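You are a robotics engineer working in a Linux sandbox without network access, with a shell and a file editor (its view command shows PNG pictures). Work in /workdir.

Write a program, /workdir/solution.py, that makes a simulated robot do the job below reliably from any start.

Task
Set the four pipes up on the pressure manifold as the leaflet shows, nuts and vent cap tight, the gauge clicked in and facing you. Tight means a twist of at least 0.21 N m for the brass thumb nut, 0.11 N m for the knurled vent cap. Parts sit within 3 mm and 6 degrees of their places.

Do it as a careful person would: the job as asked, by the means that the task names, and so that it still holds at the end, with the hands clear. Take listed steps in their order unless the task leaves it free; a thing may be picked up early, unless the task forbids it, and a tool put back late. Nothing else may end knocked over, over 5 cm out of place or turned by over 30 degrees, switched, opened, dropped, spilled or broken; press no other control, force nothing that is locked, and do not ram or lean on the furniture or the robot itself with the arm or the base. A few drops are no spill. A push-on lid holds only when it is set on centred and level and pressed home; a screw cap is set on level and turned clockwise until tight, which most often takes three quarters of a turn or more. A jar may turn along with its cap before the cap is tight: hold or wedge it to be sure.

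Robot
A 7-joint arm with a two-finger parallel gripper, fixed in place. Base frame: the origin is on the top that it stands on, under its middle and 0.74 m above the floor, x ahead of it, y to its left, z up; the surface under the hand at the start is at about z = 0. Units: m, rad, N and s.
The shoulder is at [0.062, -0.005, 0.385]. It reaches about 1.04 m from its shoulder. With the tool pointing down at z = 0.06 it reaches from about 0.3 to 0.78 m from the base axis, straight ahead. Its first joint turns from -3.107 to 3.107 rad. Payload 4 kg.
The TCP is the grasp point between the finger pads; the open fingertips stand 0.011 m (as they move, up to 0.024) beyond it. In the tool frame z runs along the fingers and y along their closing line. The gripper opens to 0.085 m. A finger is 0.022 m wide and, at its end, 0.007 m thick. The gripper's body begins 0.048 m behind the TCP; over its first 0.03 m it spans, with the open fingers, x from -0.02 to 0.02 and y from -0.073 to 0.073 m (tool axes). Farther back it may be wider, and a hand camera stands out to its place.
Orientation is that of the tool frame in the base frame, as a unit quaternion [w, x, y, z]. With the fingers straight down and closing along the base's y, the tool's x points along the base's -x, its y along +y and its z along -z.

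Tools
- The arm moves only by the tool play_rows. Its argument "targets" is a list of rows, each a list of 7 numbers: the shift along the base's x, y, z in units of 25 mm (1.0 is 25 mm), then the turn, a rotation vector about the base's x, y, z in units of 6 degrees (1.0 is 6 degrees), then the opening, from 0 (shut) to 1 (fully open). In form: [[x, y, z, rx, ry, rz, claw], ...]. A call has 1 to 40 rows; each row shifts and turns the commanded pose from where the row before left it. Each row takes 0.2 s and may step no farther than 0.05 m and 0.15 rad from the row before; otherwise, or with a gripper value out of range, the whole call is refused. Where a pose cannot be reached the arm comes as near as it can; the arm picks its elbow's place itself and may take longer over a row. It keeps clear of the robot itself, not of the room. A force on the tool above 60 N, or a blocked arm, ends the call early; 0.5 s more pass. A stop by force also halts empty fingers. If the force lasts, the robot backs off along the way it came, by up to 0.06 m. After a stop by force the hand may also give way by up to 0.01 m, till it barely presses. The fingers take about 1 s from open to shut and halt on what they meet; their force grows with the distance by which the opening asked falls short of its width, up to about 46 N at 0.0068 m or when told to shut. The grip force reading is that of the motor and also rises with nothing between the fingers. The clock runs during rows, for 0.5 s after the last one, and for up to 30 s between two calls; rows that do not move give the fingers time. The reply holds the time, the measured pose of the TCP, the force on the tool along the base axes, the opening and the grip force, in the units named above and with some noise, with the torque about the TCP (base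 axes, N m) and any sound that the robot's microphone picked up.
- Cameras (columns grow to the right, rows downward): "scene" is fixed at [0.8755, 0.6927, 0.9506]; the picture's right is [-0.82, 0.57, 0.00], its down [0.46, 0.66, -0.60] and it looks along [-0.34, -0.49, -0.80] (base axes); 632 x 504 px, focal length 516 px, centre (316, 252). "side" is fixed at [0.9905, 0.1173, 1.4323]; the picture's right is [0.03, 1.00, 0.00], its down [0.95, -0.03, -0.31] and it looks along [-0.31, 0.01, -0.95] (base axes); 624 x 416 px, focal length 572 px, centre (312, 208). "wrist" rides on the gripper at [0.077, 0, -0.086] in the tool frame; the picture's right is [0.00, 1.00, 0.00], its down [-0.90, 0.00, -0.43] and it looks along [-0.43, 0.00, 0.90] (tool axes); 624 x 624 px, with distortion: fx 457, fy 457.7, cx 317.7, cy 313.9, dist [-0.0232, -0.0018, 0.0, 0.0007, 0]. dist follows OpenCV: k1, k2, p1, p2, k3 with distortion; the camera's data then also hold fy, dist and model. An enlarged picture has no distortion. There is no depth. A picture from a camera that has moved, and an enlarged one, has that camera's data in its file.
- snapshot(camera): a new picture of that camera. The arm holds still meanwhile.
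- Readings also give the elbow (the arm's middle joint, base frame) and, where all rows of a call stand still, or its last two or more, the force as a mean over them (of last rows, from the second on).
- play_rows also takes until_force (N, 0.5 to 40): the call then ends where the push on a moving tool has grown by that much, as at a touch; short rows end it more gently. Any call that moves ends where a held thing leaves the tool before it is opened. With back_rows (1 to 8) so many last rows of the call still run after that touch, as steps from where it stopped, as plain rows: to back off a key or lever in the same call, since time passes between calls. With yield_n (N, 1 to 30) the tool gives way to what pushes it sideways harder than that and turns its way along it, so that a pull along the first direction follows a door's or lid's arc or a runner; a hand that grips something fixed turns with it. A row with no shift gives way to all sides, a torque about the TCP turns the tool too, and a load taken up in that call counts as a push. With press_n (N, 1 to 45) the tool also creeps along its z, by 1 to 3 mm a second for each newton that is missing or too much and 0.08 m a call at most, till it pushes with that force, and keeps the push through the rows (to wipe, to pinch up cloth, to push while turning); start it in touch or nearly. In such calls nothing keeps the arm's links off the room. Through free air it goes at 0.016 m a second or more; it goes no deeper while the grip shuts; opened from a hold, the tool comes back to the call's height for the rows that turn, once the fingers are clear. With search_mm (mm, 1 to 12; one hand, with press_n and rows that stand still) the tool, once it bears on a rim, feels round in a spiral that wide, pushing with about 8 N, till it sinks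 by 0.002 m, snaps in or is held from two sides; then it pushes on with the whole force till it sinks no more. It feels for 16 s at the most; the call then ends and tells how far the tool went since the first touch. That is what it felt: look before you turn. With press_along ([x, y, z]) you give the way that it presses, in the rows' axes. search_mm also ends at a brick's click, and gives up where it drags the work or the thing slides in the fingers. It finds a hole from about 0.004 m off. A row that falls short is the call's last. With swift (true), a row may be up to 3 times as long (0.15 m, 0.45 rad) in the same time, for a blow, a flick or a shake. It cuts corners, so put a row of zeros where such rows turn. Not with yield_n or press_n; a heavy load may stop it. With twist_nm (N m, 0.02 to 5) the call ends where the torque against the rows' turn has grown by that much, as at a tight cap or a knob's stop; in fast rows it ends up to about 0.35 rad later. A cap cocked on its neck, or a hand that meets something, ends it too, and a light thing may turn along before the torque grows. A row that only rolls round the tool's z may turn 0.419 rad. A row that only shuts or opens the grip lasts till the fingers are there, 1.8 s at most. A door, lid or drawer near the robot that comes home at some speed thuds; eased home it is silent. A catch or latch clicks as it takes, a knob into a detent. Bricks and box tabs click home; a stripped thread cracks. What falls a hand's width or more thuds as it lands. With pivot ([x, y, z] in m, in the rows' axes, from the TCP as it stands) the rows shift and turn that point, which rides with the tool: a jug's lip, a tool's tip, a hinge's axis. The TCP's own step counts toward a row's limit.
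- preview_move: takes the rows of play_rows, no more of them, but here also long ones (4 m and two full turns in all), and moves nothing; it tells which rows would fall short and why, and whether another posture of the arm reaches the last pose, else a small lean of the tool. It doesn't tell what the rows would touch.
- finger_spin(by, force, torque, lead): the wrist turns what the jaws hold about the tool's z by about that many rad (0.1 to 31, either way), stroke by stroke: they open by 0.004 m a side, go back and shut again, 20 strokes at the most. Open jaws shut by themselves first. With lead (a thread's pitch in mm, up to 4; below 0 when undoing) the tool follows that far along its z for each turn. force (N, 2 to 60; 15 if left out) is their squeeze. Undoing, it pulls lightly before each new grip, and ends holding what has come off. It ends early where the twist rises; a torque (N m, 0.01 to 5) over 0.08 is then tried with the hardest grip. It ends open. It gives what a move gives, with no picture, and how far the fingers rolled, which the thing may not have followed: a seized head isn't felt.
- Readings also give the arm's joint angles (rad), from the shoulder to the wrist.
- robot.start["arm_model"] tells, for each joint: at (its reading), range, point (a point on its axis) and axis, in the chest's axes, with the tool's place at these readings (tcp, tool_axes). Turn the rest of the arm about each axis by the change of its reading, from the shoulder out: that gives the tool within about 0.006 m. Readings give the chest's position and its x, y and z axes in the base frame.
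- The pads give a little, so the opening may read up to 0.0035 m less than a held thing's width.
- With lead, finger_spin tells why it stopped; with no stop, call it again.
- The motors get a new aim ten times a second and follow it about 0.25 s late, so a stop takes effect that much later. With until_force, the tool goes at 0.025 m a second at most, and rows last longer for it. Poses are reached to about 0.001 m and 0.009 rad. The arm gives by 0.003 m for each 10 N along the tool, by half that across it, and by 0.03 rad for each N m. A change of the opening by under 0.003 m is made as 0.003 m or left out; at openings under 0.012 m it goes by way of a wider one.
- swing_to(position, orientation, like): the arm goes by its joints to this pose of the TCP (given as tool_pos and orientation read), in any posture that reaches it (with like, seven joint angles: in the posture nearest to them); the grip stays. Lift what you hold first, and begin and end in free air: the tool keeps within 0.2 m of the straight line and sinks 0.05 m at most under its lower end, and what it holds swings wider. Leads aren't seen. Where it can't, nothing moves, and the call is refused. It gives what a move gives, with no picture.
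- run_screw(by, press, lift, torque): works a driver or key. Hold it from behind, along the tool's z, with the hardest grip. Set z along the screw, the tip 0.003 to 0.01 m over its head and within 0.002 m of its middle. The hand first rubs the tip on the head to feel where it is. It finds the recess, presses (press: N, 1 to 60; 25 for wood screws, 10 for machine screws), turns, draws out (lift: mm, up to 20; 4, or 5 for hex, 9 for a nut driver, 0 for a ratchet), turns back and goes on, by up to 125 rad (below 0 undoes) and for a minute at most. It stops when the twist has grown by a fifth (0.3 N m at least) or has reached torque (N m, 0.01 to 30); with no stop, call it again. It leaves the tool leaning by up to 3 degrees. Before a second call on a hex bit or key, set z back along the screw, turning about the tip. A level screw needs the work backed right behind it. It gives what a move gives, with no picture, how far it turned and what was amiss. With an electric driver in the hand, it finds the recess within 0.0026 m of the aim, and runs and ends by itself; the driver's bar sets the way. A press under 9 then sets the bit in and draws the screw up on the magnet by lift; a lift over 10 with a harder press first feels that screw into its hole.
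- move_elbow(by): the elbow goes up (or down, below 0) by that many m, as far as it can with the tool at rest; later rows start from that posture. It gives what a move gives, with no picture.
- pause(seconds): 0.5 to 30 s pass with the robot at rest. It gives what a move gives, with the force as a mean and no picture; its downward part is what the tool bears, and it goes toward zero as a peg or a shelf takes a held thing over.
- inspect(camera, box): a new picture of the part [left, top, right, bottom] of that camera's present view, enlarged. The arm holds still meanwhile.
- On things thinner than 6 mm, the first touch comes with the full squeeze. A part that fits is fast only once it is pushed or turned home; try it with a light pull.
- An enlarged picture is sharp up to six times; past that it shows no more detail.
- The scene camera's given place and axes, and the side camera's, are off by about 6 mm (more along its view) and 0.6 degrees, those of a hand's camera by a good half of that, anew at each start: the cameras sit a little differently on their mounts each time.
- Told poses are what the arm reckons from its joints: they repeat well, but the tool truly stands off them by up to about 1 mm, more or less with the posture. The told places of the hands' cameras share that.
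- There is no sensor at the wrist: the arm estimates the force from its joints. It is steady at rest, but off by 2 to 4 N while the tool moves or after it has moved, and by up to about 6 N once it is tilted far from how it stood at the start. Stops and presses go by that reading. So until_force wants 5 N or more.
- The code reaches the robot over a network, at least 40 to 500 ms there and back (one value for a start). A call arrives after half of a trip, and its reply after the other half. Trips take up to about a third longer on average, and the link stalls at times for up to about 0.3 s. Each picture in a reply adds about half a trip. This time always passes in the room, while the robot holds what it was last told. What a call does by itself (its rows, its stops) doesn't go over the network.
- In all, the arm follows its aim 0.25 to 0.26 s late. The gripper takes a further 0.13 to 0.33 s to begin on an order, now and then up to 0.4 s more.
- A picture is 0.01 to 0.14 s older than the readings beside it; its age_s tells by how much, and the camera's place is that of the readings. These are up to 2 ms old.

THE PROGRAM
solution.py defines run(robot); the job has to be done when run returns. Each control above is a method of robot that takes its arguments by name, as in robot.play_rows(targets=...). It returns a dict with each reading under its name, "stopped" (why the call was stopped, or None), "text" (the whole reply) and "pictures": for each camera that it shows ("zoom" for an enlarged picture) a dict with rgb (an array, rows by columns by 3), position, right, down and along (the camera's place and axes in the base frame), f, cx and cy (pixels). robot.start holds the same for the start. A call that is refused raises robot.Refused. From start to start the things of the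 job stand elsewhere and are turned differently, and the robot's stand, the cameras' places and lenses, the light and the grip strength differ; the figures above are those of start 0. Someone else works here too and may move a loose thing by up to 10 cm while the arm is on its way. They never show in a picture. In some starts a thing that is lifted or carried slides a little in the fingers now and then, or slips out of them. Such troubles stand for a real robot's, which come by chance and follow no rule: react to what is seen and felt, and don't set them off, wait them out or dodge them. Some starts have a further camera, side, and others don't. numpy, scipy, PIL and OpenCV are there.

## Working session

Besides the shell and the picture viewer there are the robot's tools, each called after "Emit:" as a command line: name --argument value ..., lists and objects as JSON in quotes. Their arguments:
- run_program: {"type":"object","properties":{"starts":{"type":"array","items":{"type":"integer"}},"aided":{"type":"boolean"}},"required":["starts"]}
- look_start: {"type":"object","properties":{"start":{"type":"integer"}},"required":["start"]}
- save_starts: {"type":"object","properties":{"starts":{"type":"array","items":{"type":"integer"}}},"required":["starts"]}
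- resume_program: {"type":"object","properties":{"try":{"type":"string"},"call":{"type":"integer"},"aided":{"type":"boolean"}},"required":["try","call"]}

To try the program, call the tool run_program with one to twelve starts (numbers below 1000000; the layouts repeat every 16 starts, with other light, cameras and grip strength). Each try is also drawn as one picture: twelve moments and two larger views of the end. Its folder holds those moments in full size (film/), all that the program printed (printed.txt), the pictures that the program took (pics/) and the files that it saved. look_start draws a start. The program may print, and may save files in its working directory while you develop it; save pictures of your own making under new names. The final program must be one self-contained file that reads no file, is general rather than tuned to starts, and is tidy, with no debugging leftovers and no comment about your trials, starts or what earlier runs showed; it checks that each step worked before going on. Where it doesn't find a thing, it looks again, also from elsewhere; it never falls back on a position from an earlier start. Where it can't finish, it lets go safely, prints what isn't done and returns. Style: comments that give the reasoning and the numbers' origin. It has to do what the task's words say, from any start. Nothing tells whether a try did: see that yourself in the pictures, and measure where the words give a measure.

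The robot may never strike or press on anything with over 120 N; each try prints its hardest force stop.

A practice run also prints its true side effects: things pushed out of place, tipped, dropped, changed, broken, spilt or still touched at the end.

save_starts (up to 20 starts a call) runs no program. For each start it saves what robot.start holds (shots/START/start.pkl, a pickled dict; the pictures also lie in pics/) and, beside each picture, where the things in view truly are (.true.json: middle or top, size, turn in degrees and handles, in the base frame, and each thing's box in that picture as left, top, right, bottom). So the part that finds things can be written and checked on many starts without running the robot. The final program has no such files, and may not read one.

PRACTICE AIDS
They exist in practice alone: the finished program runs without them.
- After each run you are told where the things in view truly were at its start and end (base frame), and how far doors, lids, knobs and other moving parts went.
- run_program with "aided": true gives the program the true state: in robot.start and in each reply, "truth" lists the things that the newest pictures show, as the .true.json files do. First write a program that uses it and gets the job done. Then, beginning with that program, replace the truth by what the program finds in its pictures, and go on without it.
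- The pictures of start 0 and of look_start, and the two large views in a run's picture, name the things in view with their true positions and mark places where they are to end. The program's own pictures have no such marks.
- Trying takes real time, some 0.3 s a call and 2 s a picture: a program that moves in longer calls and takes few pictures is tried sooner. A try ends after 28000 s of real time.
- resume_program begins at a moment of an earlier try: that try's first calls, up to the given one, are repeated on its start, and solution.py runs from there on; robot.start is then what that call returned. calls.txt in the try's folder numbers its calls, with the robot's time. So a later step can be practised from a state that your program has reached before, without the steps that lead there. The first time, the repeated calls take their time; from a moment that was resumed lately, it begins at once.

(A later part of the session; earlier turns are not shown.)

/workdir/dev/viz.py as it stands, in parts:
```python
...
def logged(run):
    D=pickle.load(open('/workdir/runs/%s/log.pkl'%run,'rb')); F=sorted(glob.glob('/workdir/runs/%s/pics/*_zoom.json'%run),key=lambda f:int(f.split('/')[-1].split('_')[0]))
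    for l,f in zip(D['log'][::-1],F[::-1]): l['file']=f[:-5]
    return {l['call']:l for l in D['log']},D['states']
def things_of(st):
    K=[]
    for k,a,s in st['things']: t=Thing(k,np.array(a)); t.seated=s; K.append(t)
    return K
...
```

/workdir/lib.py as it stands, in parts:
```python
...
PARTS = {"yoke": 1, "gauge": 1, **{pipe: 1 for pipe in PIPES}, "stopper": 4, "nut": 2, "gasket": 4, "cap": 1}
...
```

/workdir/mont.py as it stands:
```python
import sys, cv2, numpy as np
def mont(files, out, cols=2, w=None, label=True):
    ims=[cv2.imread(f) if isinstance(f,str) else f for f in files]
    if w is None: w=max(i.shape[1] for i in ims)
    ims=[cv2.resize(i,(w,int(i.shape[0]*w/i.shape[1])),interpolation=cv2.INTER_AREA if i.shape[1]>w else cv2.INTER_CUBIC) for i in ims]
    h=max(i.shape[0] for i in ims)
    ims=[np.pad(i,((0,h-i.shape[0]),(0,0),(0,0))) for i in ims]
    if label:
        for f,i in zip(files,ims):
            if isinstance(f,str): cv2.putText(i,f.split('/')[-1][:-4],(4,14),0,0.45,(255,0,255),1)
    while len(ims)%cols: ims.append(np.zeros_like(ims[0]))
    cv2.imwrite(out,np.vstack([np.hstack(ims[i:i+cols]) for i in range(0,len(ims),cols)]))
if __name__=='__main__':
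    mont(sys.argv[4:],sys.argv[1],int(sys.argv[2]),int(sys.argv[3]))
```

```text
truly, at the end (base frame, m): pressure manifold middle [0.529, 0.114, 0.077], turned 137.0 degrees; flat gasket middle [0.567, 0.044, 0.023], turned -158.0 degrees; blue test pipe middle [0.567, 0.044, 0.07], turned -38.0 degrees; brass stopper middle [0.567, 0.044, 0.122], turned 28.0 degrees; flat gasket middle [0.493, 0.113, 0.023], turned 152.0 degrees; green test pipe middle [0.53, 0.078, 0.07], turned 0.0 degrees; brass stopper middle [0.494, 0.113, 0.122], turned 134.0 degrees; flat gasket middle [0.457, 0.148, 0.023], turned -158.0 degrees; black test pipe middle [0.494, 0.113, 0.07], turned 168.0 degrees; brass stopper middle [0.458, 0.148, 0.122], turned 124.0 degrees; flat gasket middle [0.53, 0.079, 0.023], turned -156.0 degrees; yellow test pipe middle [0.458, 0.148, 0.07], turned 121.0 degrees; brass stopper middle [0.531, 0.078, 0.122], turned -15.0 degrees; clamp yoke middle [0.511, 0.096, 0.135], turned 137.0 degrees; brass thumb nut middle [0.598, 0.015, 0.149], turned -66.0 degrees; brass thumb nut middle [0.426, 0.177, 0.147], turned 22.0 degrees
s 386)
[957 1702s] examined nut [299.7, 398.1, 15.5] tilt 2.1 err [-0.3, 0.1, -0.5] tilt 0
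[957 1702s]   plan nut lean 2 gap 7.0 > lean 0 goal
[967 1722s]   in hand nut w 30.0 moved [-0.2, -0.3, 0.1] [-0.0, -1.2, -0.0] sup 0.87
[971 1730s]   in hand nut w 30.0 moved [-0.4, -0.3, -0.1] [-0.0, -0.6, -0.0] sup 0.86
[972 1730s]   track manifold [0.2, 0.6] -0.1 sup 0.57
[984 1752s]   track manifold [1.2, -0.7] -0.09 sup 0.51
[985 1752s]    height 5.5 sup 0.76
[1024 1877s]   track manifold [0.0, -0.3] -0.22 sup 0.42
[1025 1877s]    height 9.9 sup 0.64
[1049 1963s]   STOP row 14: twist F [-1.7, -0.8, 1.0]
[1049 1963s]    stroke 1.80 STOP T [0.08, -0.02, -0.07] F [-1.7, -0.8, 1.0] w 30.0
[1055 1973s]   track manifold [0.2, -1.3] -0.61 sup 0.32
right nut, and both nuts tight: the nut isn't on its thread; trying again.
[1056 1973s] RECOVER held None w 38.9 tool [421.0, 184.0, 212.0]
[1064 1989s]   track manifold [-0.1, -0.1] -1.76 sup 0.43
[1064 1989s] reviewed; undone ['gasket on port 1', 'gasket on port 4', 'blue pipe on port 1', 'yellow pipe on port 4', 'stopper on port 1', 'stopper on port 4', 'left nut', 'right nut, and both nuts tight']
[1072 2001s]   track manifold [-0.2, -0.1] -3.64 sup 0.22
[1072 2001s]   NOT THERE gasket [589.8, 10.7, 35.8] err [22.8, -33.3, 12.8] tilt 0
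[1086 2028s] FIND NEAR False blue pipe [590.0, 10.4, 75.6] tilt 0.1 err [23.0, -33.6, 5.6] tilt 0
[1100 2057s] FIND NEAR False stopper [590.3, 9.8, 132.7] tilt 0.3 err [23.3, -34.2, 10.7] tilt 0
[1114 2079s] FIND NEAR True nut [456.8, 149.9, 26.4] tilt 167.4 err [30.8, -27.1, -120.6] tilt 0
[1127 2105s] FIND NEAR False gasket [589.8, 10.7, 35.8] tilt 0.0 err [22.8, -33.3, 12.8] tilt 0
gasket on port 1: the gasket is nowhere to be seen; trying again.
[1310 2324s] RECOVER held None w 85.3 tool [-33.0, -713.0, 360.0]
[1318 2346s]   track manifold [1.0, 2.7] -3.81 sup 0.13
[1318 2346s] reviewed; undone ['gasket on port 1', 'gasket on port 4', 'blue pipe on port 1', 'green pipe on port 2', 'black pipe on port 3', 'yellow pipe on port 4', 'stopper on port 1', 'stopper on port 2', 'stopper on port 3', 'stopper on port 4', 'left nut', 'right nut, and both nuts tight']
[1326 2372s]   NOT THERE gasket [589.8, 10.7, 35.8] err [22.8, -33.3, 12.8] tilt 0
[1340 2394s] FIND NEAR False green pipe [566.0, 16.1, 89.8] tilt 0.3 err [36.0, -61.9, 19.8] tilt 0
[1353 2420s] FIND NEAR False gasket [589.8, 10.7, 35.8] tilt 0.0 err [22.8, -33.3, 12.8] tilt 0
[1539 2645s] GIVING UP the gasket is nowhere to be seen

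start 4: the program ran to its end; ended at 571 s after 418 calls; force stops 0; side effects: none; picture: runs/036_start4/film.png
truly, at the start (base frame, m): pressure manifold middle [0.525, 0.227, 0.077], turned 87.0 degrees; flat gasket middle [0.605, -0.035, 0.022], turned 90.0 degrees; blue test pipe middle [0.358, -0.212, 0.053], turned 87.0 degrees; brass stopper middle [0.653, 0.18, 0.02], turned -59.0 degrees; flat gasket middle [0.535, -0.035, 0.022], turned 90.0 degrees; green test pipe middle [0.57, 0.042, 0.045], turned 158.0 degrees; brass stopper middle [0.516, -0.095, 0.028], turned -117.0 degrees; flat gasket middle [0.465, -0.035, 0.022], turned 90.0 degrees; black test pipe middle [0.56, -0.288, 0.045], turned -92.0 degrees; brass stopper middle [0.453, -0.158, 0.028], turned 109.0 degrees; flat gasket middle [0.395, -0.035, 0.022], turned 90.0 degrees; yellow test pipe middle [0.304, -0.23, 0.045], turned -174.0 degrees; brass stopper middle [0.41, -0.274, 0.016], turned -26.0 degrees; clamp yoke middle [0.5, 0.445, 0.025], turned 180.0 degrees; brass thumb nut middle [0.335, 0.534, 0.008], turned -131.0 degrees; brass thumb nut middle [0.54, 0.497, 0.016], turned -72.0 degrees
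truly, at the end (base frame, m): pressure manifold middle [0.525, 0.227, 0.077], turned 87.0 degrees; flat gasket middle [0.502, 0.156, 0.036], turned 153.0 degrees; blue test pipe middle [0.358, -0.213, 0.053], turned 87.0 degrees; brass stopper middle [0.653, 0.18, 0.02], turned -59.0 degrees; flat gasket middle [0.535, -0.036, 0.022], turned 90.0 degrees; green test pipe middle [0.57, 0.042, 0.045], turned 158.0 degrees; brass stopper middle [0.516, -0.096, 0.028], turned -117.0 degrees; flat gasket middle [0.465, -0.036, 0.022], turned 90.0 degrees; black test pipe middle [0.56, -0.288, 0.045], turned -92.0 degrees; brass stopper middle [0.452, -0.159, 0.028], turned 109.0 degrees; flat gasket middle [0.395, -0.036, 0.022], turned 90.0 degrees; yellow test pipe middle [0.304, -0.23, 0.045], turned -174.0 degrees; brass stopper middle [0.41, -0.274, 0.016], turned -26.0 degrees; clamp yoke middle [0.5, 0.445, 0.025], turned 180.0 degrees; brass thumb nut middle [0.335, 0.534, 0.008], turned -131.0 degrees; brass thumb nut middle [0.54, 0.497, 0.016], turned -72.0 degrees
None w 28.9 tool [498.0, 152.0, 98.0]
[297 382s]   track manifold [0.1, -0.3] -0.09 sup 0.49
[297 382s] examined gasket [497.1, 151.0, 37.1] tilt 33.0 err [1.1, -0.0, 1.1] tilt 33
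[301 390s]   track manifold [-0.1, 0.3] 0.02 sup 0.49
[304 396s]   TRUTH new place flat gasket [490.0, 150.0, 36.0] tilt 48
[308 405s]   track manifold [0.1, -0.1] 0.04 sup 0.47
[312 411s]   confirm gasket aside 0.2 over -0.0 turned 0.2 sup 0.21 err [14.6, -3.7, -12.4] tilt 46
gasket on port 1: the gasket doesn't seem to sit in its place; trying again.
[312 411s] RECOVER held None w 29.3 tool [498.0, 153.0, 99.0]
[322 423s]   track manifold [0.0, -0.0] -0.03 sup 0.48
[322 423s] examined gasket [484.6, 157.0, 35.6] tilt 45.5 err [0.6, -0.0, 0.6] tilt 46
[322 423s]   plan gasket lean 16 gap 7.0 > lean 30 goal
gasket on port 1: the fingers missed the gasket; trying again.
[331 437s] RECOVER held None w 19.9 tool [466.0, 147.0, 58.0]
[342 450s]   track manifold [0.1, 0.1] 0.03 sup 0.50
[351 459s]   track manifold [0.5, -0.3] 0.01 sup 0.55
[351 459s] examined gasket [481.2, 159.3, 35.5] tilt 42.2 err [1.2, 0.3, 0.5] tilt 43
[351 459s]   plan gasket lean 12 gap 7.0 > lean 30 goal
[361 474s]   in hand gasket w 5.1 moved [4.0, -0.0, -0.4] [-0.1, 2.8, 0.0] sup 0.54
[365 484s]   in hand gasket w 5.1 moved [-1.3, -0.0, 3.2] [-0.1, -1.2, 0.1] sup 0.62
[366 484s]   track manifold [-0.1, 0.2] 0.03 sup 0.58
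[375 502s]   track manifold [-0.6, -0.0] -0.04 sup 0.52
[381 510s]   STOP row 10: force F [0.7, -0.3, 2.8]
[382 511s]   STOP row 3: the held thing left the tool F [1.9, 1.4, -0.5]
[386 521s]   track manifold [-0.1, 0.1] 0.03 sup 0.50
[388 524s]   STOP row 7: force F [0.7, 0.5, 3.6]
[394 536s]   track manifold [-0.3, 0.0] -0.01 sup 0.51
[399 544s]   confirm gasket aside 0.1 over -0.5 turned 0.0 sup 0.39 err [-4.0, -2.6, -13.9] tilt 47
gasket on port 1: the gasket doesn't seem to sit in its place; trying again.
[399 544s] RECOVER held None w 28.9 tool [498.0, 153.0, 98.0]
[408 554s]   track manifold [0.6, 0.2] 0.02 sup 0.51
[408 554s] examined gasket [502.3, 156.1, 36.4] tilt 48.2 err [0.3, 0.1, 0.4] tilt 48
[408 554s]   plan gasket None
gasket on port 1: there is no room to grip the gasket; trying again.
[408 554s] RECOVER held None w 85.1 tool [468.0, 176.0, 171.0]
[417 566s]   track manifold [-0.2, -0.6] -0.05 sup 0.47
[417 566s] examined gasket [502.2, 155.5, 36.8] tilt 48.0 err [0.2, -0.5, 0.8] tilt 48
[417 566s]   plan gasket None
[417 566s] GIVING UP there is no room to grip the gasket

start 5: the program did not end by itself; ended at 1918 s after 1354 calls; force stops 0; side effects: none; picture: runs/036_start5/film.png
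truly, at the start (base frame, m): pressure manifold middle [0.518, 0.199, 0.077], turned 131.0 degrees; flat gasket middle [0.771, 0.085, 0.022], turned 135.0 degrees; blue test pipe middle [0.63, 0.249, 0.045], turned -146.0 degrees; brass stopper middle [0.919, -0.17, 0.02], turned -35.0 degrees; flat gasket middle [0.721, 0.036, 0.022], turned 135.0 degrees; green test pipe middle [0.95, -0.118, 0.045], turned 58.0 degrees; brass stopper middle [0.774, -0.017, 0.028], turned 135.0 degrees; flat gasket middle [0.672, -0.014, 0.022], turned 135.0 degrees; black test pipe middle [0.68, -0.257, 0.015], turned 135.0 degrees; brass stopper middle [0.724, -0.096, 0.028], turned 173.0 degrees; flat gasket middle [0.622, -0.063, 0.022], turned 135.0 degrees; yellow test pipe middle [0.817, -0.239, 0.045], turned -116.0 degrees; brass stopper middle [0.636, -0.206, 0.02], turned -40.0 degrees; clamp yoke middle [0.339, 0.359, 0.025], turned -139.0 degrees; brass thumb nut middle [0.39, 0.19, 0.008], turned 40.0 degrees; brass thumb nut middle [0.307, 0.456, 0.016], turned 131.0 degrees
truly, at the end (base frame, m): pressure manifold middle [0.518, 0.198, 0.077], turned 131.0 degrees; flat gasket middle [0.549, 0.127, 0.023], turned -100.0 degrees; blue test pipe middle [0.55, 0.126, 0.07], turned 163.0 degrees; brass stopper middle [0.55, 0.126, 0.122], turned -20.0 degrees; flat gasket middle [0.451, 0.239, 0.023], turned -60.0 degrees; green test pipe middle [0.517, 0.164, 0.07], turned -1.0 degrees; brass stopper middle [0.451, 0.238, 0.122], turned 107.0 degrees; flat gasket middle [0.483, 0.202, 0.023], turned 157.0 degrees; black test pipe middle [0.483, 0.202, 0.07], turned 145.0 degrees; brass stopper middle [0.484, 0.202, 0.122], turned 142.0 degrees; flat gasket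 middle [0.516, 0.163, 0.023], turned -175.0 degrees; yellow test pipe middle [0.451, 0.239, 0.07], turned 32.0 degrees; brass stopper middle [0.517, 0.164, 0.122], turned -62.0 degrees; clamp yoke middle [0.5, 0.182, 0.134], turned 131.0 degrees; brass thumb nut middle [0.578, 0.094, 0.147], turned 160.0 degrees; brass thumb nut middle [0.422, 0.272, 0.15], turned -122.0 degrees
.06 sup 0.88
[1033 1540s]    height -0.4 sup 0.29
[1049 1586s]   STOP row 4: twist F [-0.2, 0.7, 1.8]
[1049 1586s]    stroke 0.21 STOP T [0.05, 0.24, 0.2] F [-0.2, 0.7, 1.8] w 29.6
[1053 1598s]   STOP row 25: twist F [-1.0, 0.4, 0.7]
[1053 1598s]    stroke 1.65 STOP T [0.17, 0.19, 0.11] F [-1.0, 0.4, 0.7] w 29.6
[1059 1607s]   track manifold [-0.3, 0.2] 0.19 sup 0.91
right nut, and both nuts tight: the nut isn't on its thread; trying again.
[1060 1607s] RECOVER held None w 38.7 tool [578.0, 93.0, 210.0]
[1068 1617s]   track manifold [-1.0, 0.1] 0.57 sup 0.25
[1068 1617s] reviewed; undone ['right nut, and both nuts tight']
[1076 1624s]   track manifold [-0.6, 0.3] 1.7 sup 0.18
[1076 1624s] examined nut [422.7, 270.5, 152.6] tilt 9.1 err [0.7, -1.5, 2.6] tilt 0
[1076 1624s]   plan nut lean 9 gap 7.0 > lean 0 goal
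[1087 1640s]   STOP row 3: the held thing left the tool F [1.4, -0.3, 1.7]
right nut, and both nuts tight: the arm stopped: stopped in row 3: the held thing left the tool; the commanded pose is now the measured one; trying again.
[1087 1640s] RECOVER held nut w 0.0 tool [423.0, 276.0, 191.0]
[1095 1651s]   track manifold [-0.2, 1.1] 5.01 sup 0.13
[1095 1651s] reviewed; undone ['gasket on port 1', 'gasket on port 4', 'blue pipe on port 1', 'green pipe on port 2', 'black pipe on port 3', 'yellow pipe on port 4', 'stopper on port 1', 'stopper on port 2', 'stopper on port 3', 'stopper on port 4', 'yoke', 'left nut', 'right nut, and both nuts tight']
[1105 1663s]   track manifold [-0.4, 4.8] 13.25 sup 0.29
[1105 1663s]   NOT THERE gasket [573.4, 100.4, 44.1] err [24.4, -26.6, 21.1] tilt 0
[1118 1682s] FIND NEAR False blue pipe [573.7, 99.4, 101.6] tilt 0.0 err [23.7, -26.6, 31.6] tilt 0
[1132 1705s] FIND NEAR False stopper [574.6, 101.3, 182.1] tilt 0.4 err [24.6, -24.7, 60.1] tilt 0
[1147 1723s] FIND NEAR False nut [588.8, 82.6, 167.0] tilt 0.0 err [10.8, -11.4, 20.0] tilt 0
[1161 1745s] FIND NEAR False gasket [573.4, 100.4, 44.1] tilt 0.0 err [24.4, -26.6, 21.1] tilt 0
gasket on port 1: the gasket is nowhere to be seen; trying again.
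[1346 1900s] RECOVER held None w 84.8 tool [-34.0, 713.0, 360.0]
[1354 1918s]   track manifold [0.0, 0.0] 19.06 sup 0.00
[1354 1918s] reviewed; undone ['gasket on port 1', 'gasket on port 4', 'blue pipe on port 1', 'green pipe on port 2', 'black pipe on port 3', 'yellow pipe on port 4', 'stopper on port 1', 'stopper on port 2', 'stopper on port 3', 'stopper on port 4', 'yoke', 'left nut', 'right nut, and both nuts tight']

start 6: the program crashed; ended at 1955 s after 1352 calls; force stops 0; side effects: none; picture: runs/036_start6/film.png
truly, at the start (base frame, m): pressure manifold middle [0.484, 0.042, 0.077], turned 131.0 degrees; flat gasket middle [0.709, -0.054, 0.022], turned 136.0 degrees; blue test pipe middle [0.568, -0.338, 0.045], turned 21.0 degrees; brass stopper middle [0.763, -0.105, 0.028], turned 136.0 degrees; flat gasket middle [0.661, -0.104, 0.022], turned 136.0 degrees; green test pipe middle [0.623, -0.436, 0.045], turned 152.0 degrees; brass stopper middle [0.715, -0.156, 0.028], turned 136.0 degrees; flat gasket middle [0.612, -0.155, 0.022], turned 136.0 degrees; black test pipe middle [0.634, -0.314, 0.053], turned 36.0 degrees; brass stopper middle [0.672, -0.195, 0.028], turned -76.0 degrees; flat gasket middle [0.564, -0.206, 0.022], turned 136.0 degrees; yellow test pipe middle [0.622, 0.054, 0.045], turned -128.0 degrees; brass stopper middle [0.902, -0.223, 0.02], turned -102.0 degrees; clamp yoke middle [0.286, 0.228, 0.025], turned -133.0 degrees; brass thumb nut middle [0.459, 0.234, 0.008], turned 112.0 degrees; brass thumb nut middle [0.243, 0.322, 0.016], turned 137.0 degrees
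truly, at the end (base frame, m): pressure manifold middle [0.484, 0.042, 0.077], turned 131.0 degrees; flat gasket middle [0.482, 0.008, 0.023], turned 168.0 degrees; blue test pipe middle [0.516, -0.03, 0.07], turned 36.0 degrees; brass stopper middle [0.417, 0.083, 0.122], turned 108.0 degrees; flat gasket middle [0.417, 0.082, 0.023], turned 78.0 degrees; green test pipe middle [0.483, 0.008, 0.07], turned 153.0 degrees; brass stopper middle [0.449, 0.045, 0.122], turned 99.0 degrees; flat gasket middle [0.45, 0.046, 0.023], turned -134.0 degrees; black test pipe middle [0.449, 0.045, 0.07], turned 40.0 degrees; brass stopper middle [0.483, 0.008, 0.122], turned -92.0 degrees; flat gasket middle [0.515, -0.03, 0.023], turned 119.0 degrees; yellow test pipe middle [0.417, 0.083, 0.07], turned -161.0 degrees; brass stopper middle [0.516, -0.03, 0.122], turned -103.0 degrees; clamp yoke middle [0.466, 0.026, 0.134], turned 131.0 degrees; brass thumb nut middle [0.544, -0.062, 0.147], turned 14.0 degrees; brass thumb nut middle [0.388, 0.115, 0.147], turned 99.0 degrees
e nut [365.2, 4.0, 30.3] tilt 65.8 err [-22.8, -111.0, -116.7] tilt 0
left nut: the nut can't be made out; trying again.
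[1345 1942s] RECOVER held None w 85.0 tool [545.0, -74.0, 223.0]
[1352 1955s]   track manifold [0.0, 0.0] 0.5 sup 0.00
[1352 1955s] reviewed; undone ['yoke', 'left nut', 'right nut, and both nuts tight']
Traceback (most recent call last):
  File "solution.py", line 2271, in run
    prepare(b); b.work(); verdict(b); P('DONE')
                ~~~~~~^^
  File "solution.py", line 2072, in work
    self.assemble(step)
    ~~~~~~~~~~~~~^^^^^^
  File "solution.py", line 2221, in assemble
    _assemble(b,step); step.part.seated=True; checkpoint(b,step.name)
    ~~~~~~~~~^^^^^^^^
  File "solution.py", line 2033, in assemble
    self.look_at(part, place)
    ~~~~~~~~~~~~^^^^^^^^^^^^^
  File "solution.py", line 2024, in look_at
    self.examine(part, also)
    ~~~~~~~~~~~~^^^^^^^^^^^^
  File "solution.py", line 2165, in g
    r=f(self,*a,**k); after(self,r,*a); return r
  File "solution.py", line 1481, in examine
    wide, close = self.views_of(thing)
                  ~~~~~~~~~~~~~^^^^^^^
  File "solution.py", line 1332, in views_of
    for tool in self.viewpoints(thing, count, distance):
                ~~~~~~~~~~~~~~~^^^^^^^^^^^^^^^^^^^^^^^^
  File "solution.py", line 1310, in viewpoints
    tools, terrain = np.array(tools), Terrain(self.things)
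                                      ~~~~~~~^^^^^^^^^^^^^
  File "solution.py", line 962, in __init__
    xy, top, _ = thing.columns(self.step)
                 ~~~~~~~~~~~~~^^^^^^^^^^^
  File "solution.py", line 494, in columns
    xy = step * np.mgrid[low[0]:high[0] + 1, low[1]:high[1] + 1].reshape(2, -1).T
                ~~~~~~~~^^^^^^^^^^^^^^^^^^^^^^^^^^^^^^^^^^^^^^^^
numpy._core._exceptions._ArrayMemoryError: Unable to allocate 7.92 GiB for an array with shape (2, 31705, 16772) and data type float64

start 7: the program ran to its end; ended at 846 s after 667 calls; force stops 0; side effects: none; picture: runs/036_start7/film.png
truly, at the start (base frame, m): pressure manifold middle [0.49, 0.05, 0.077], turned 90.0 degrees; flat gasket middle [0.605, -0.185, 0.022], turned 90.0 degrees; blue test pipe middle [0.674, -0.368, 0.045], turned -54.0 degrees; brass stopper middle [0.501, -0.405, 0.019], turned 178.0 degrees; flat gasket middle [0.535, -0.185, 0.022], turned 90.0 degrees; green test pipe middle [0.509, -0.12, 0.045], turned -107.0 degrees; brass stopper middle [0.535, -0.26, 0.028], turned 90.0 degrees; flat gasket middle [0.465, -0.185, 0.022], turned 90.0 degrees; black test pipe middle [0.642, 0.085, 0.045], turned 120.0 degrees; brass stopper middle [0.463, -0.276, 0.028], turned 169.0 degrees; flat gasket middle [0.395, -0.185, 0.022], turned 90.0 degrees; yellow test pipe middle [0.619, -0.069, 0.045], turned -89.0 degrees; brass stopper middle [0.445, -0.449, 0.02], turned -108.0 degrees; clamp yoke middle [0.528, 0.302, 0.025], turned -176.0 degrees; brass thumb nut middle [0.633, 0.369, 0.016], turned -137.0 degrees; brass thumb nut middle [0.521, 0.364, 0.016], turned -117.0 degrees
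truly, at the end (base frame, m): pressure manifold middle [0.49, 0.05, 0.077], turned 90.0 degrees; flat gasket middle [0.466, -0.025, 0.023], turned 91.0 degrees; blue test pipe middle [0.674, -0.368, 0.045], turned -54.0 degrees; brass stopper middle [0.501, -0.405, 0.019], turned 178.0 degrees; flat gasket middle [0.466, 0.125, 0.023], turned -88.0 degrees; green test pipe middle [0.509, -0.12, 0.045], turned -107.0 degrees; brass stopper middle [0.539, -0.272, 0.028], turned 88.0 degrees; flat gasket middle [0.466, 0.075, 0.023], turned -158.0 degrees; black test pipe middle [0.642, 0.085, 0.045], turned 120.0 degrees; brass stopper middle [0.466, -0.286, 0.028], turned 167.0 degrees; flat gasket middle [0.466, 0.025, 0.023], turned 136.0 degrees; yellow test pipe middle [0.619, -0.069, 0.045], turned -89.0 degrees; brass stopper middle [0.445, -0.449, 0.02], turned -108.0 degrees; clamp yoke middle [0.528, 0.302, 0.025], turned -176.0 degrees; brass thumb nut middle [0.633, 0.369, 0.016], turned -137.0 degrees; brass thumb nut middle [0.521, 0.364, 0.016], turned -117.0 degrees
ain.
[496 634s] RECOVER held None w 85.2 tool [571.0, -229.0, 156.0]
[505 646s]   track manifold [-0.1, 0.0] 0.02 sup 0.54
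[505 646s] reviewed; undone ['gasket on port 4']
[515 656s] examined gasket [539.9, -228.8, 16.2] tilt 22.3 err [-0.1, -0.8, 0.2] tilt 22
[515 656s]   plan gasket lean 8 gap 7.0 > lean 30 goal
gasket on port 4: the arm doesn't reach; trying again.
[518 658s] RECOVER held None w 85.2 tool [555.0, -202.0, 156.0]
[527 671s]   track manifold [0.0, 0.1] -0.02 sup 0.50
[527 671s] reviewed; undone ['gasket on port 4']
[537 682s] examined gasket [539.8, -229.0, 16.1] tilt 22.2 err [-0.2, -1.0, 0.1] tilt 22
[537 682s]   plan gasket lean 8 gap 7.0 > lean 30 goal
[552 704s]   in hand gasket w 4.8 moved [-1.3, 0.2, 0.6] [-0.0, -0.1, -0.0] sup 0.90
gasket on port 4: the arm doesn't reach; trying again.
[555 705s] RECOVER held gasket w 4.8 tool [523.0, -236.0, 70.0]
[561 722s]   in hand gasket w 4.8 moved [-2.2, 0.4, 1.1] [-0.0, -1.2, -0.0] sup 0.71
[562 722s]   track manifold [-0.1, -0.3] -0.16 sup 0.50
[575 741s]   track manifold [0.1, -0.2] -0.11 sup 0.57
[580 748s]   confirm gasket aside 0.6 over 0.2 turned 0.4 sup 0.89 err [0.6, -0.9, -0.7] tilt 0
[580 748s] == gasket on port 4 (real 987 cpu 84 rss 447)
[588 757s]   track manifold [0.0, 0.5] 0.26 sup 0.53
[588 757s] reviewed; undone []
blue pipe on port 1: the arm doesn't reach; trying again.
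[591 758s] RECOVER held None w 84.8 tool [537.0, -62.0, 265.0]
[600 769s]   track manifold [0.3, -0.3] 0.05 sup 0.54
[600 769s] reviewed; undone ['blue pipe on port 1']
blue pipe on port 1: the arm doesn't reach; trying again.
[608 778s] RECOVER held None w 84.8 tool [696.0, -338.0, 181.0]
[617 790s]   track manifold [-0.3, 0.5] -0.01 sup 0.52
[617 790s] reviewed; undone ['blue pipe on port 1']
blue pipe on port 1: the arm doesn't reach; trying again.
[620 792s] RECOVER held None w 84.8 tool [537.0, -61.0, 264.0]
[629 802s]   track manifold [0.1, -0.2] 0.01 sup 0.54
[629 802s] reviewed; undone ['blue pipe on port 1']
blue pipe on port 1: the arm doesn't reach; trying again.
[637 811s] RECOVER held None w 84.8 tool [696.0, -339.0, 181.0]
[646 823s]   track manifold [0.1, 0.1] -0.01 sup 0.53
[646 823s] reviewed; undone ['blue pipe on port 1']
blue pipe on port 1: the arm doesn't reach; trying again.
[649 825s] RECOVER held None w 84.8 tool [538.0, -61.0, 264.0]
[658 836s]   track manifold [0.0, -0.2] 0.01 sup 0.54
[658 836s] reviewed; undone ['blue pipe on port 1']
[666 844s] GIVING UP the arm doesn't reach

start 11: the program ran to its end; ended at 1245 s after 831 calls; force stops 0; side effects: none; picture: runs/036_start11/film.png
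truly, at the start (base frame, m): pressure manifold middle [0.49, 0.15, 0.077], turned 90.0 degrees; flat gasket middle [0.605, -0.085, 0.022], turned 90.0 degrees; blue test pipe middle [0.311, -0.238, 0.045], turned -115.0 degrees; brass stopper middle [0.627, 0.123, 0.02], turned 165.0 degrees; flat gasket middle [0.535, -0.085, 0.022], turned 90.0 degrees; green test pipe middle [0.348, -0.329, 0.045], turned -6.0 degrees; brass stopper middle [0.535, -0.16, 0.028], turned 90.0 degrees; flat gasket middle [0.465, -0.085, 0.022], turned 90.0 degrees; black test pipe middle [0.601, 0.054, 0.045], turned 73.0 degrees; brass stopper middle [0.465, -0.16, 0.028], turned 90.0 degrees; flat gasket middle [0.395, -0.085, 0.022], turned 90.0 degrees; yellow test pipe middle [0.495, -0.321, 0.015], turned 27.0 degrees; brass stopper middle [0.455, -0.382, 0.02], turned 101.0 degrees; clamp yoke middle [0.493, 0.376, 0.025], turned 172.0 degrees; brass thumb nut middle [0.562, 0.526, 0.016], turned -29.0 degrees; brass thumb nut middle [0.545, 0.464, 0.016], turned 82.0 degrees
truly, at the end (base frame, m): pressure manifold middle [0.49, 0.15, 0.077], turned 90.0 degrees; flat gasket middle [0.466, 0.124, 0.023], turned 31.0 degrees; blue test pipe middle [0.466, 0.075, 0.07], turned 0.0 degrees; brass stopper middle [0.468, 0.126, 0.061], turned -125.0 degrees; flat gasket middle [0.467, 0.225, 0.023], turned -127.0 degrees; green test pipe middle [0.453, -0.336, 0.045], turned 6.0 degrees; brass stopper middle [0.537, -0.162, 0.028], turned 88.0 degrees; flat gasket middle [0.466, 0.175, 0.023], turned 65.0 degrees; black test pipe middle [0.466, 0.175, 0.07], turned 141.0 degrees; brass stopper middle [0.467, -0.16, 0.028], turned 89.0 degrees; flat gasket middle [0.466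, 0.074, 0.023], turned -27.0 degrees; yellow test pipe middle [0.466, 0.225, 0.07], turned 164.0 degrees; brass stopper middle [0.466, 0.075, 0.122], turned -154.0 degrees; clamp yoke middle [0.493, 0.376, 0.025], turned 172.0 degrees; brass thumb nut middle [0.562, 0.526, 0.016], turned -29.0 degrees; brass thumb nut middle [0.545, 0.464, 0.016], turned 82.0 degrees
96s] reviewed; undone ['green pipe on port 2', 'stopper on port 2']
[759 1104s]   track manifold [0.1, 0.0] -0.06 sup 0.44
[772 1132s] FIND NEAR False stopper [465.9, 125.9, 119.5] tilt 0.2 err [-0.1, 50.9, -2.5] tilt 0
[780 1140s]   track manifold [-0.0, -0.0] 0.04 sup 0.37
[780 1140s] examined green pipe [532.3, 188.5, 36.4] tilt 89.8 err [0.3, 0.5, -0.6] tilt 91
[780 1140s]   plan green pipe lean 30 gap 7.0 > lean 60 station [600.0, 148.0, 0.0] tilt 0
[794 1164s]   in hand green pipe w 30.8 moved [-0.8, 0.0, -0.7] [-0.0, -0.2, -0.0] sup 0.74
[798 1177s]   STOP row 4: force F [-1.1, -0.2, 1.3]
green pipe on port 2: the arm stopped: stopped in row 4: the force on the tool changed by as much as was asked; the commanded pose now lies on the row's line, as far along as the tool got; trying again.
[798 1177s] RECOVER held green pipe w 30.8 tool [590.0, 147.0, 105.0]
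[803 1189s]   STOP row 3: force F [0.1, 0.2, 5.7]
green pipe on port 2: the arm stopped: stopped in row 3: the force on the tool changed by as much as was asked; the commanded pose now lies on the row's line, as far along as the tool got; trying again.
[803 1189s] RECOVER held green pipe w 30.8 tool [458.0, 132.0, 145.0]
[807 1197s]   STOP row 3: force F [0.0, 0.2, 3.5]
green pipe on port 2: the arm stopped: stopped in row 3: the force on the tool changed by as much as was asked; the commanded pose now lies on the row's line, as far along as the tool got; trying again.
[807 1197s] RECOVER held green pipe w 30.8 tool [458.0, 132.0, 145.0]
[811 1205s]   STOP row 3: force F [-0.4, 1.5, 3.5]
green pipe on port 2: the arm stopped: stopped in row 3: the force on the tool changed by as much as was asked; the commanded pose now lies on the row's line, as far along as the tool got; trying again.
[811 1205s] RECOVER held green pipe w 30.8 tool [459.0, 132.0, 145.0]
[815 1213s]   STOP row 3: force F [-0.3, 0.3, 3.0]
green pipe on port 2: the arm stopped: stopped in row 3: the force on the tool changed by as much as was asked; the commanded pose now lies on the row's line, as far along as the tool got; trying again.
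[815 1213s] RECOVER held green pipe w 30.8 tool [459.0, 132.0, 145.0]
[819 1221s]   STOP row 3: force F [0.3, -0.3, 3.3]
[819 1221s] GIVING UP the arm stopped: stopped in row 3: the force on the tool changed by as much as was asked; the commanded pose now lies on the row's line, as far along as the tool got
[824 1234s]   in hand green pipe w 30.8 moved [-0.9, 0.5, 0.4] [-0.0, -0.8, -0.1] sup 0.67

start 13: the program ran to its end; ended at 2167 s after 1351 calls; force stops 0; side effects: hm yoke on the floor; picture: runs/036_start13/film.png
truly, at the start (base frame, m): pressure manifold middle [0.506, 0.133, 0.077], turned 92.0 degrees; flat gasket middle [0.605, -0.135, 0.022], turned 90.0 degrees; blue test pipe middle [0.39, -0.219, 0.053], turned -114.0 degrees; brass stopper middle [0.635, -0.185, 0.028], turned 93.0 degrees; flat gasket middle [0.535, -0.135, 0.022], turned 90.0 degrees; green test pipe middle [0.517, -0.407, 0.045], turned -76.0 degrees; brass stopper middle [0.535, -0.21, 0.028], turned 90.0 degrees; flat gasket middle [0.465, -0.135, 0.022], turned 90.0 degrees; black test pipe middle [0.637, 0.084, 0.045], turned -109.0 degrees; brass stopper middle [0.503, -0.265, 0.028], turned 96.0 degrees; flat gasket middle [0.395, -0.135, 0.022], turned 90.0 degrees; yellow test pipe middle [0.353, -0.378, 0.045], turned -140.0 degrees; brass stopper middle [0.598, -0.04, 0.02], turned 97.0 degrees; clamp yoke middle [0.5, 0.345, 0.025], turned 180.0 degrees; brass thumb nut middle [0.48, 0.522, 0.013], turned 6.0 degrees; brass thumb nut middle [0.535, 0.404, 0.016], turned -49.0 degrees
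truly, at the end (base frame, m): 
goal
[851 1414s]   in hand stopper w 36.1 moved [-0.1, -0.6, -0.0] [-0.1, -0.1, 0.0] sup 0.89
[855 1419s]   in hand stopper w 36.1 moved [-0.4, -0.1, -0.4] [0.0, 0.1, 0.0] sup 0.89
[856 1419s]   track manifold [-0.9, -0.6] -0.08 sup 0.55
[862 1429s]   STOP row 8: force F [0.8, 0.0, 0.2]
[866 1451s]   confirm stopper aside 0.9 over -0.4 turned 0.4 sup 0.92 err [-0.2, 0.3, -0.9] tilt 1
[866 1451s] == stopper on port 4 (real 2234 cpu 93 rss 390)
[874 1460s] examined yoke [500.1, 345.0, 24.7] tilt 0.2 err [0.1, -0.0, -0.3] tilt 0
[874 1460s]   plan yoke lean 0 gap 7.0 > lean 0 goal
[888 1482s]   in hand yoke w 34.0 moved [0.5, -0.3, -0.3] [-0.0, 0.4, -0.1] sup 0.73
[890 1488s]   TRUTH new place pressure manifold [523.0, 15.0, 77.0] tilt 0
[890 1488s]   TRUTH new place flat gasket [499.0, 89.0, 23.0] tilt 0
[890 1488s]   TRUTH new place blue test pipe [500.0, -60.0, 70.0] tilt 0
[890 1488s]   TRUTH new place brass stopper [500.0, -10.0, 122.0] tilt 0
[890 1488s]   TRUTH new place flat gasket [499.0, 39.0, 23.0] tilt 0
[890 1488s]   TRUTH new place green test pipe [500.0, -10.0, 70.0] tilt 0
[890 1488s]   TRUTH new place brass stopper [498.0, 90.0, 122.0] tilt 0
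[890 1488s]   TRUTH new place flat gasket [499.0, -10.0, 23.0] tilt 0
[890 1488s]   TRUTH new place black test pipe [499.0, 40.0, 70.0] tilt 0
[890 1488s]   TRUTH new place brass stopper [499.0, 40.0, 122.0] tilt 0
[890 1488s]   TRUTH new place flat gasket [500.0, -60.0, 23.0] tilt 0
[890 1488s]   TRUTH new place yellow test pipe [498.0, 90.0, 70.0] tilt 0
[890 1488s]   TRUTH new place brass stopper [500.0, -60.0, 122.0] tilt 0
[892 1489s]   in hand yoke w 34.0 moved [-1.2, -0.1, -0.2] [0.1, 0.1, 0.6] sup 0.70
[893 1489s]   track manifold [-0.5, -0.0] 0.02 sup 0.01
[907 1515s] FIND NEAR False manifold [504.2, 133.0, 78.0] tilt 0.0 err [-18.8, 118.0, 1.0] tilt 0
yoke: the manifold is nowhere to be seen; trying again.
[1115 1803s] RECOVER held yoke w 34.0 tool [-34.0, 714.0, 360.0]
[1120 1819s]   in hand yoke w 34.0 moved [0.3, -0.3, -0.0] [-0.0, -0.0, -0.4] sup 0.70
[1121 1819s]   track manifold [-0.0, -0.0] 0.0 sup 0.02
[1135 1844s] FIND NEAR False manifold [504.2, 133.0, 78.0] tilt 0.0 err [-18.8, 118.0, 1.0] tilt 0
[1345 2134s] GIVING UP the manifold is nowhere to be seen
[1345 2134s] RECOVER held yoke w 34.0 tool [-34.0, 713.0, 360.0]
[1348 2159s]   STOP row 37: force F [-0.5, -2.8, 1.4]
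[1349 2161s]   TRUTH new place clamp yoke [-42.0, 879.0, -613.0] tilt 122
[1349 2161s]   SOUND [('heard', 'thud')]

start 14: the program ran to its end; ended at 1368 s after 1073 calls; force stops 0; side effects: none; picture: runs/036_start14/film.png
truly, at the start (base frame, m): pressure manifold middle [0.543, -0.219, 0.077], turned -139.0 degrees; flat gasket middle [0.438, -0.417, 0.022], turned 45.0 degrees; blue test pipe middle [0.121, -0.304, 0.045], turned -179.0 degrees; brass stopper middle [0.215, -0.566, 0.02], turned -73.0 degrees; flat gasket middle [0.389, -0.368, 0.022], turned 45.0 degrees; green test pipe middle [0.239, -0.335, 0.053], turned 156.0 degrees; brass stopper middle [0.322, -0.445, 0.028], turned -108.0 degrees; flat gasket middle [0.339, -0.318, 0.022], turned 45.0 degrees; black test pipe middle [0.095, -0.417, 0.045], turned 147.0 degrees; brass stopper middle [0.286, -0.371, 0.028], turned 45.0 degrees; flat gasket middle [0.29, -0.269, 0.022], turned 45.0 degrees; yellow test pipe middle [0.159, -0.519, 0.045], turned 146.0 degrees; brass stopper middle [0.37, -0.578, 0.02], turned -170.0 degrees; clamp yoke middle [0.68, -0.05, 0.025], turned 136.0 degrees; brass thumb nut middle [0.864, 0.024, 0.011], turned 144.0 degrees; brass thumb nut middle [0.734, -0.021, 0.016], turned 69.0 degrees
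truly, at the end (base frame, m): pressure manifold middle [0.543, -0.219, 0.077], turned -139.0 degrees; flat gasket middle [0.616, -0.188, 0.023], turned -30.0 degrees; blue test pipe middle [0.616, -0.187, 0.07], turned -87.0 degrees; brass stopper middle [0.215, -0.566, 0.02], turned -73.0 degrees; flat gasket middle [0.578, -0.22, 0.023], turned -4.0 degrees; green test pipe middle [0.578, -0.22, 0.07], turned -120.0 degrees; brass stopper middle [0.316, -0.446, 0.028], turned -106.0 degrees; black test pipe middle [0.541, -0.253, 0.07], turned -108.0 degrees; brass stopper middle [0.278, -0.374, 0.028], turned 47.0 degrees; yellow test pipe middle [0.502, -0.286, 0.07], turned -117.0 degrees; brass stopper middle [0.37, -0.578, 0.02], turned -170.0 degrees; clamp yoke middle [0.68, -0.05, 0.025], turned 136.0 degrees; brass thumb nut middle [0.864, 0.024, 0.011], turned 144.0 degrees; brass thumb nut middle [0.734, -0.021, 0.016], turned 69.0 degrees; pressure gauge middle [0.802, 0.094, 0.014], turned -85.0 degrees; knurled vent cap middle [0.691, 0.021, 0.018], turned 175.0 degrees
 812s]   STOP row 12: force F [0.9, 1.4, 0.4]
[576 816s]   confirm green pipe aside 0.2 over -0.1 turned 0.1 sup 0.83 err [-0.1, -0.3, -0.5] tilt 0
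[576 816s] == green pipe on port 2 (real 1121 cpu 80 rss 389)
[585 828s] examined black pipe [94.8, -416.4, 44.6] tilt 0.1 err [-0.2, 0.6, -0.4] tilt 0
[585 828s]   plan black pipe lean 0 gap 7.0 > lean 0 goal
[595 842s]   in hand black pipe w 31.6 moved [-0.3, 0.0, -0.4] [0.0, -0.0, -0.0] sup 0.81
[600 855s]   in hand black pipe w 31.6 moved [0.4, 0.3, -0.6] [-0.1, -0.2, -0.0] sup 0.83
[601 855s]   track manifold [0.1, 0.0] 0.03 sup 0.84
[607 864s]   STOP row 12: force F [-0.2, 0.9, 0.1]
[610 867s]   confirm black pipe aside 0.4 over 0.1 turned 0.2 sup 0.82 err [-0.5, -0.6, -0.2] tilt 0
[610 867s] == black pipe on port 3 (real 1211 cpu 81 rss 389)
[619 879s] examined yellow pipe [158.9, -519.1, 44.3] tilt 0.0 err [-0.1, -0.1, -0.7] tilt 0
[619 879s]   plan yellow pipe lean 0 gap 7.0 > lean 0 goal
[628 892s]   in hand yellow pipe w 31.3 moved [-0.3, 0.3, -0.5] [-0.1, -0.1, -0.0] sup 0.80
[633 905s]   in hand yellow pipe w 31.3 moved [0.3, 0.1, -0.5] [0.0, -0.2, 0.0] sup 0.83
[634 905s]   track manifold [-4.4, -4.5] -0.48 sup 0.51
[640 913s]   STOP row 5: force F [1.1, -0.7, 0.4]
[641 920s]   STOP row 3: it sank and bears again, or is held from two sides F [0.6, 0.6, 1.9]
[644 923s]   confirm yellow pipe aside 1.7 over -2.5 turned 3.6 sup 0.64 err [-3.5, -2.7, -2.9] tilt 0
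yellow pipe on port 4: the yellow pipe doesn't seem to sit in its place; trying again.
[644 923s] RECOVER held None w 46.1 tool [500.0, -289.0, 154.0]
[653 936s]   track manifold [3.8, 4.2] 0.46 sup 0.41
[653 936s] reviewed; undone ['gasket on port 4', 'yellow pipe on port 4']
[662 945s]   track manifold [0.6, 0.4] -0.06 sup 0.63
[662 945s]   NOT THERE gasket [502.4, -285.9, 33.6] err [-0.6, 0.1, 10.6] tilt 0
[676 967s] FIND NEAR False gasket [502.4, -285.9, 33.6] tilt 0.0 err [-0.6, 0.1, 10.6] tilt 0
gasket on port 4: the gasket is nowhere to be seen; trying again.
[860 1142s] RECOVER held None w 84.7 tool [-34.0, -714.0, 359.0]
[867 1158s]   track manifold [-0.3, -0.5] 0.07 sup 0.42
[867 1158s] reviewed; undone ['gasket on port 4', 'yellow pipe on port 4']
[875 1168s]   track manifold [0.4, 0.2] -0.02 sup 0.50
[875 1168s]   NOT THERE gasket [502.6, -286.2, 33.6] err [-0.4, -0.2, 10.6] tilt 0
[889 1193s] FIND NEAR False gasket [502.6, -286.2, 33.6] tilt 0.0 err [-0.4, -0.2, 10.6] tilt 0
[1072 1364s] GIVING UP the gasket is nowhere to be seen
```

```bash
cd /workdir
for s in 1 2 3 4 5 6 7 11 13 14; do echo "--- $s"; grep -E "==|found|trying again|GIVING" runs/036_start$s/printed.txt | sed -e 's/(real.*cpu/(cpu/' | awk '/==/{n++; last=$0; next} {if(last!="")print last; last=""; print}' | cut -c1-130 | head -9; done
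```

```text
--- 1
[209 258s] found 20 True manifold z 0.6
[1104 1794s] == right nut, and both nuts tight (cpu 101 rss 354)
vent cap: the cap isn't on its thread; trying again.
gasket on port 2: the gasket is nowhere to be seen; trying again.
[1729 2637s] GIVING UP the gasket is nowhere to be seen
--- 2
[117 145s] found 21 True manifold z 1.5
[243 326s] == gasket on port 2 (cpu 46 rss 327)
gasket on port 3: the gasket doesn't seem to sit in its place; trying again.
[724 1009s] == stopper on port 4 (cpu 74 rss 327)
yoke: the arm stopped: stopped in row 5: the held thing left the tool; the commanded pose is now the measured one; trying again.
yoke: the yoke is nowhere to be seen; trying again.
[1388 1671s] GIVING UP the yoke is nowhere to be seen
--- 3
[207 308s] found 21 True manifold z 0.9
[948 1687s] == left nut (cpu 94 rss 386)
right nut, and both nuts tight: the nut isn't on its thread; trying again.
gasket on port 1: the gasket is nowhere to be seen; trying again.
[1539 2645s] GIVING UP the gasket is nowhere to be seen
--- 4
[204 237s] found 20 True manifold z 1.1
[204 237s] == survey (cpu 60 rss 458)
gasket on port 1: the gasket doesn't seem to sit in its place; trying again.
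gasket on port 1: the gasket doesn't seem to sit in its place; trying again.
gasket on port 1: the fingers missed the gasket; trying again.
gasket on port 1: the gasket doesn't seem to sit in its place; trying again.
gasket on port 1: there is no room to grip the gasket; trying again.
[417 566s] GIVING UP there is no room to grip the gasket
--- 5
[210 229s] found 20 True manifold z 1.0
[947 1363s] == left nut (cpu 90 rss 388)
right nut, and both nuts tight: the nut isn't on its thread; trying again.
right nut, and both nuts tight: the arm stopped: stopped in row 3: the held thing left the tool; the commanded pose is now the mea
gasket on port 1: the gasket is nowhere to be seen; trying again.
--- 6
[213 240s] found 20 True manifold z 0.5
[881 1252s] == left nut (cpu 90 rss 387)
right nut, and both nuts tight: the nut isn't on its thread; trying again.
right nut, and both nuts tight: the arm stopped: stopped in row 5: the held thing left the tool; the commanded pose is now the mea
left nut: the nut can't be made out; trying again.
--- 7
[212 237s] found 21 True manifold z 0.7
[433 559s] == gasket on port 3 (cpu 76 rss 447)
gasket on port 4: the arm doesn't reach; trying again.
gasket on port 4: the arm doesn't reach; trying again.
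gasket on port 4: the arm doesn't reach; trying again.
gasket on port 4: the arm doesn't reach; trying again.
[580 748s] == gasket on port 4 (cpu 84 rss 447)
blue pipe on port 1: the arm doesn't reach; trying again.
blue pipe on port 1: the arm doesn't reach; trying again.
--- 11
[211 269s] found 20 True manifold z 0.9
[666 983s] == stopper on port 1 (cpu 80 rss 384)
stopper on port 2: the stopper doesn't seem to sit in its place; trying again.
stopper on port 2: the stopper doesn't seem to sit in its place; trying again.
green pipe on port 2: the arm stopped: stopped in row 4: the force on the tool changed by as much as was asked; the commanded pose
green pipe on port 2: the arm stopped: stopped in row 3: the force on the tool changed by as much as was asked; the commanded pose
green pipe on port 2: the arm stopped: stopped in row 3: the force on the tool changed by as much as was asked; the commanded pose
green pipe on port 2: the arm stopped: stopped in row 3: the force on the tool changed by as much as was asked; the commanded pose
green pipe on port 2: the arm stopped: stopped in row 3: the force on the tool changed by as much as was asked; the commanded pose
--- 13
[208 302s] found 20 True manifold z 1.0
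[714 1188s] == stopper on port 2 (cpu 82 rss 390)
stopper on port 3: the stopper is no longer where it was; trying again.
[789 1315s] == stopper on port 3 (cpu 88 rss 390)
stopper on port 4: the stopper doesn't seem to sit in its place; trying again.
[866 1451s] == stopper on port 4 (cpu 93 rss 390)
yoke: the manifold is nowhere to be seen; trying again.
[1345 2134s] GIVING UP the manifold is nowhere to be seen
--- 14
[209 256s] found 20 True manifold z 0.6
[610 867s] == black pipe on port 3 (cpu 81 rss 389)
yellow pipe on port 4: the yellow pipe doesn't seem to sit in its place; trying again.
gasket on port 4: the gasket is nowhere to be seen; trying again.
[1072 1364s] GIVING UP the gasket is nowhere to be seen
```

```bash
cd /workdir; python3 - <<'E'
import sys; sys.path[:0]=['/workdir','/workdir/dev']
from viz import *
for s in (1,2,3,4,5,6,7,11,13,14):
    try: L,S=logged('036_start%d'%s)
    except Exception as e: print(s,e); continue
    c=min(S); K=things_of(S[c]); cnt=collections.Counter(k.kind for k in K)
    miss=[k for k,n in {**PARTS,'gasket tray':1,'yoke tray':1}.items() if cnt[k]<n]
    late=[k.kind for k in K[2:-2]]
    order=[k for k,_ in itertools.groupby(late)]
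    base=[k for k in PARTS]
    print(s,c,'missing',miss,'order',' '.join(x[:3] for x in order), 'scale err at end %.1e'%abs(np.linalg.det(np.array(list(L.values())[-1]['state']['things'][0][1])[:3,:3])-1))
E
grep -n "track manifold" runs/036_start1/printed.txt | cut -c1-80 | tail -22 | head -16
```

```text
1 209 missing ['blue pipe'] order yok gau gre bla yel sto nut gas cap scale err at end 3.2e+02
2 117 missing [] order yok gau blu gre bla yel sto nut gas cap scale err at end 1.5e-03
3 207 missing [] order yok blu gre bla yel sto nut gas cap gau scale err at end 2.0e+02
4 204 missing ['gauge'] order yok blu gre bla yel sto nut gas cap scale err at end 1.5e-08
5 [Errno 2] No such file or directory: '/workdir/runs/036_start5/log.pkl'
6 213 missing ['gauge'] order yok blu gre bla yel sto nut gas cap scale err at end 8.8e-01
7 212 missing [] order yok gau blu gre bla yel sto nut gas cap scale err at end 1.9e-06
11 211 missing ['gauge'] order yok blu gre bla yel sto nut gas cap scale err at end 4.7e-06
13 208 missing ['gauge'] order yok blu gre bla yel sto nut gas cap scale err at end 3.1e-04
14 209 missing ['gauge'] order yok blu gre bla yel sto nut gas cap scale err at end 4.5e-08
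72:[675 926s]   track manifold [-0.6, -0.6] 0.02 sup 0.46
79:[709 975s]   track manifold [0.9, 1.3] 0.06 sup 0.45
87:[739 1034s]   track manifold [-0.4, -0.5] -0.03 sup 0.51
96:[772 1084s]   track manifold [0.2, 0.1] -0.02 sup 0.53
104:[803 1148s]   track manifold [-0.6, -0.9] 0.03 sup 0.51
112:[841 1199s]   track manifold [0.5, -0.5] -0.03 sup 0.50
120:[874 1260s]   track manifold [0.2, 0.9] 0.08 sup 0.61
122:[883 1274s]   track manifold [1.2, -0.2] 0.02 sup 0.57
124:[941 1444s]   track manifold [-0.8, 0.1] -0.07 sup 0.58
132:[966 1478s]   track manifold [-0.5, -0.4] 0.05 sup 0.43
134:[978 1497s]   track manifold [1.1, 0.0] -0.0 sup 0.42
136:[1034 1662s]   track manifold [0.1, 0.0] 0.01 sup 0.45
138:[1038 1666s]   track manifold [-0.1, 0.5] -0.05 sup 0.62
146:[1062 1713s]   track manifold [-0.3, -0.1] 0.05 sup 0.57
148:[1066 1718s]   track manifold [0.2, -0.5] -0.03 sup 0.44
158:[1102 1794s]   track manifold [0.0, -0.0] 0.0 sup 0.62
```

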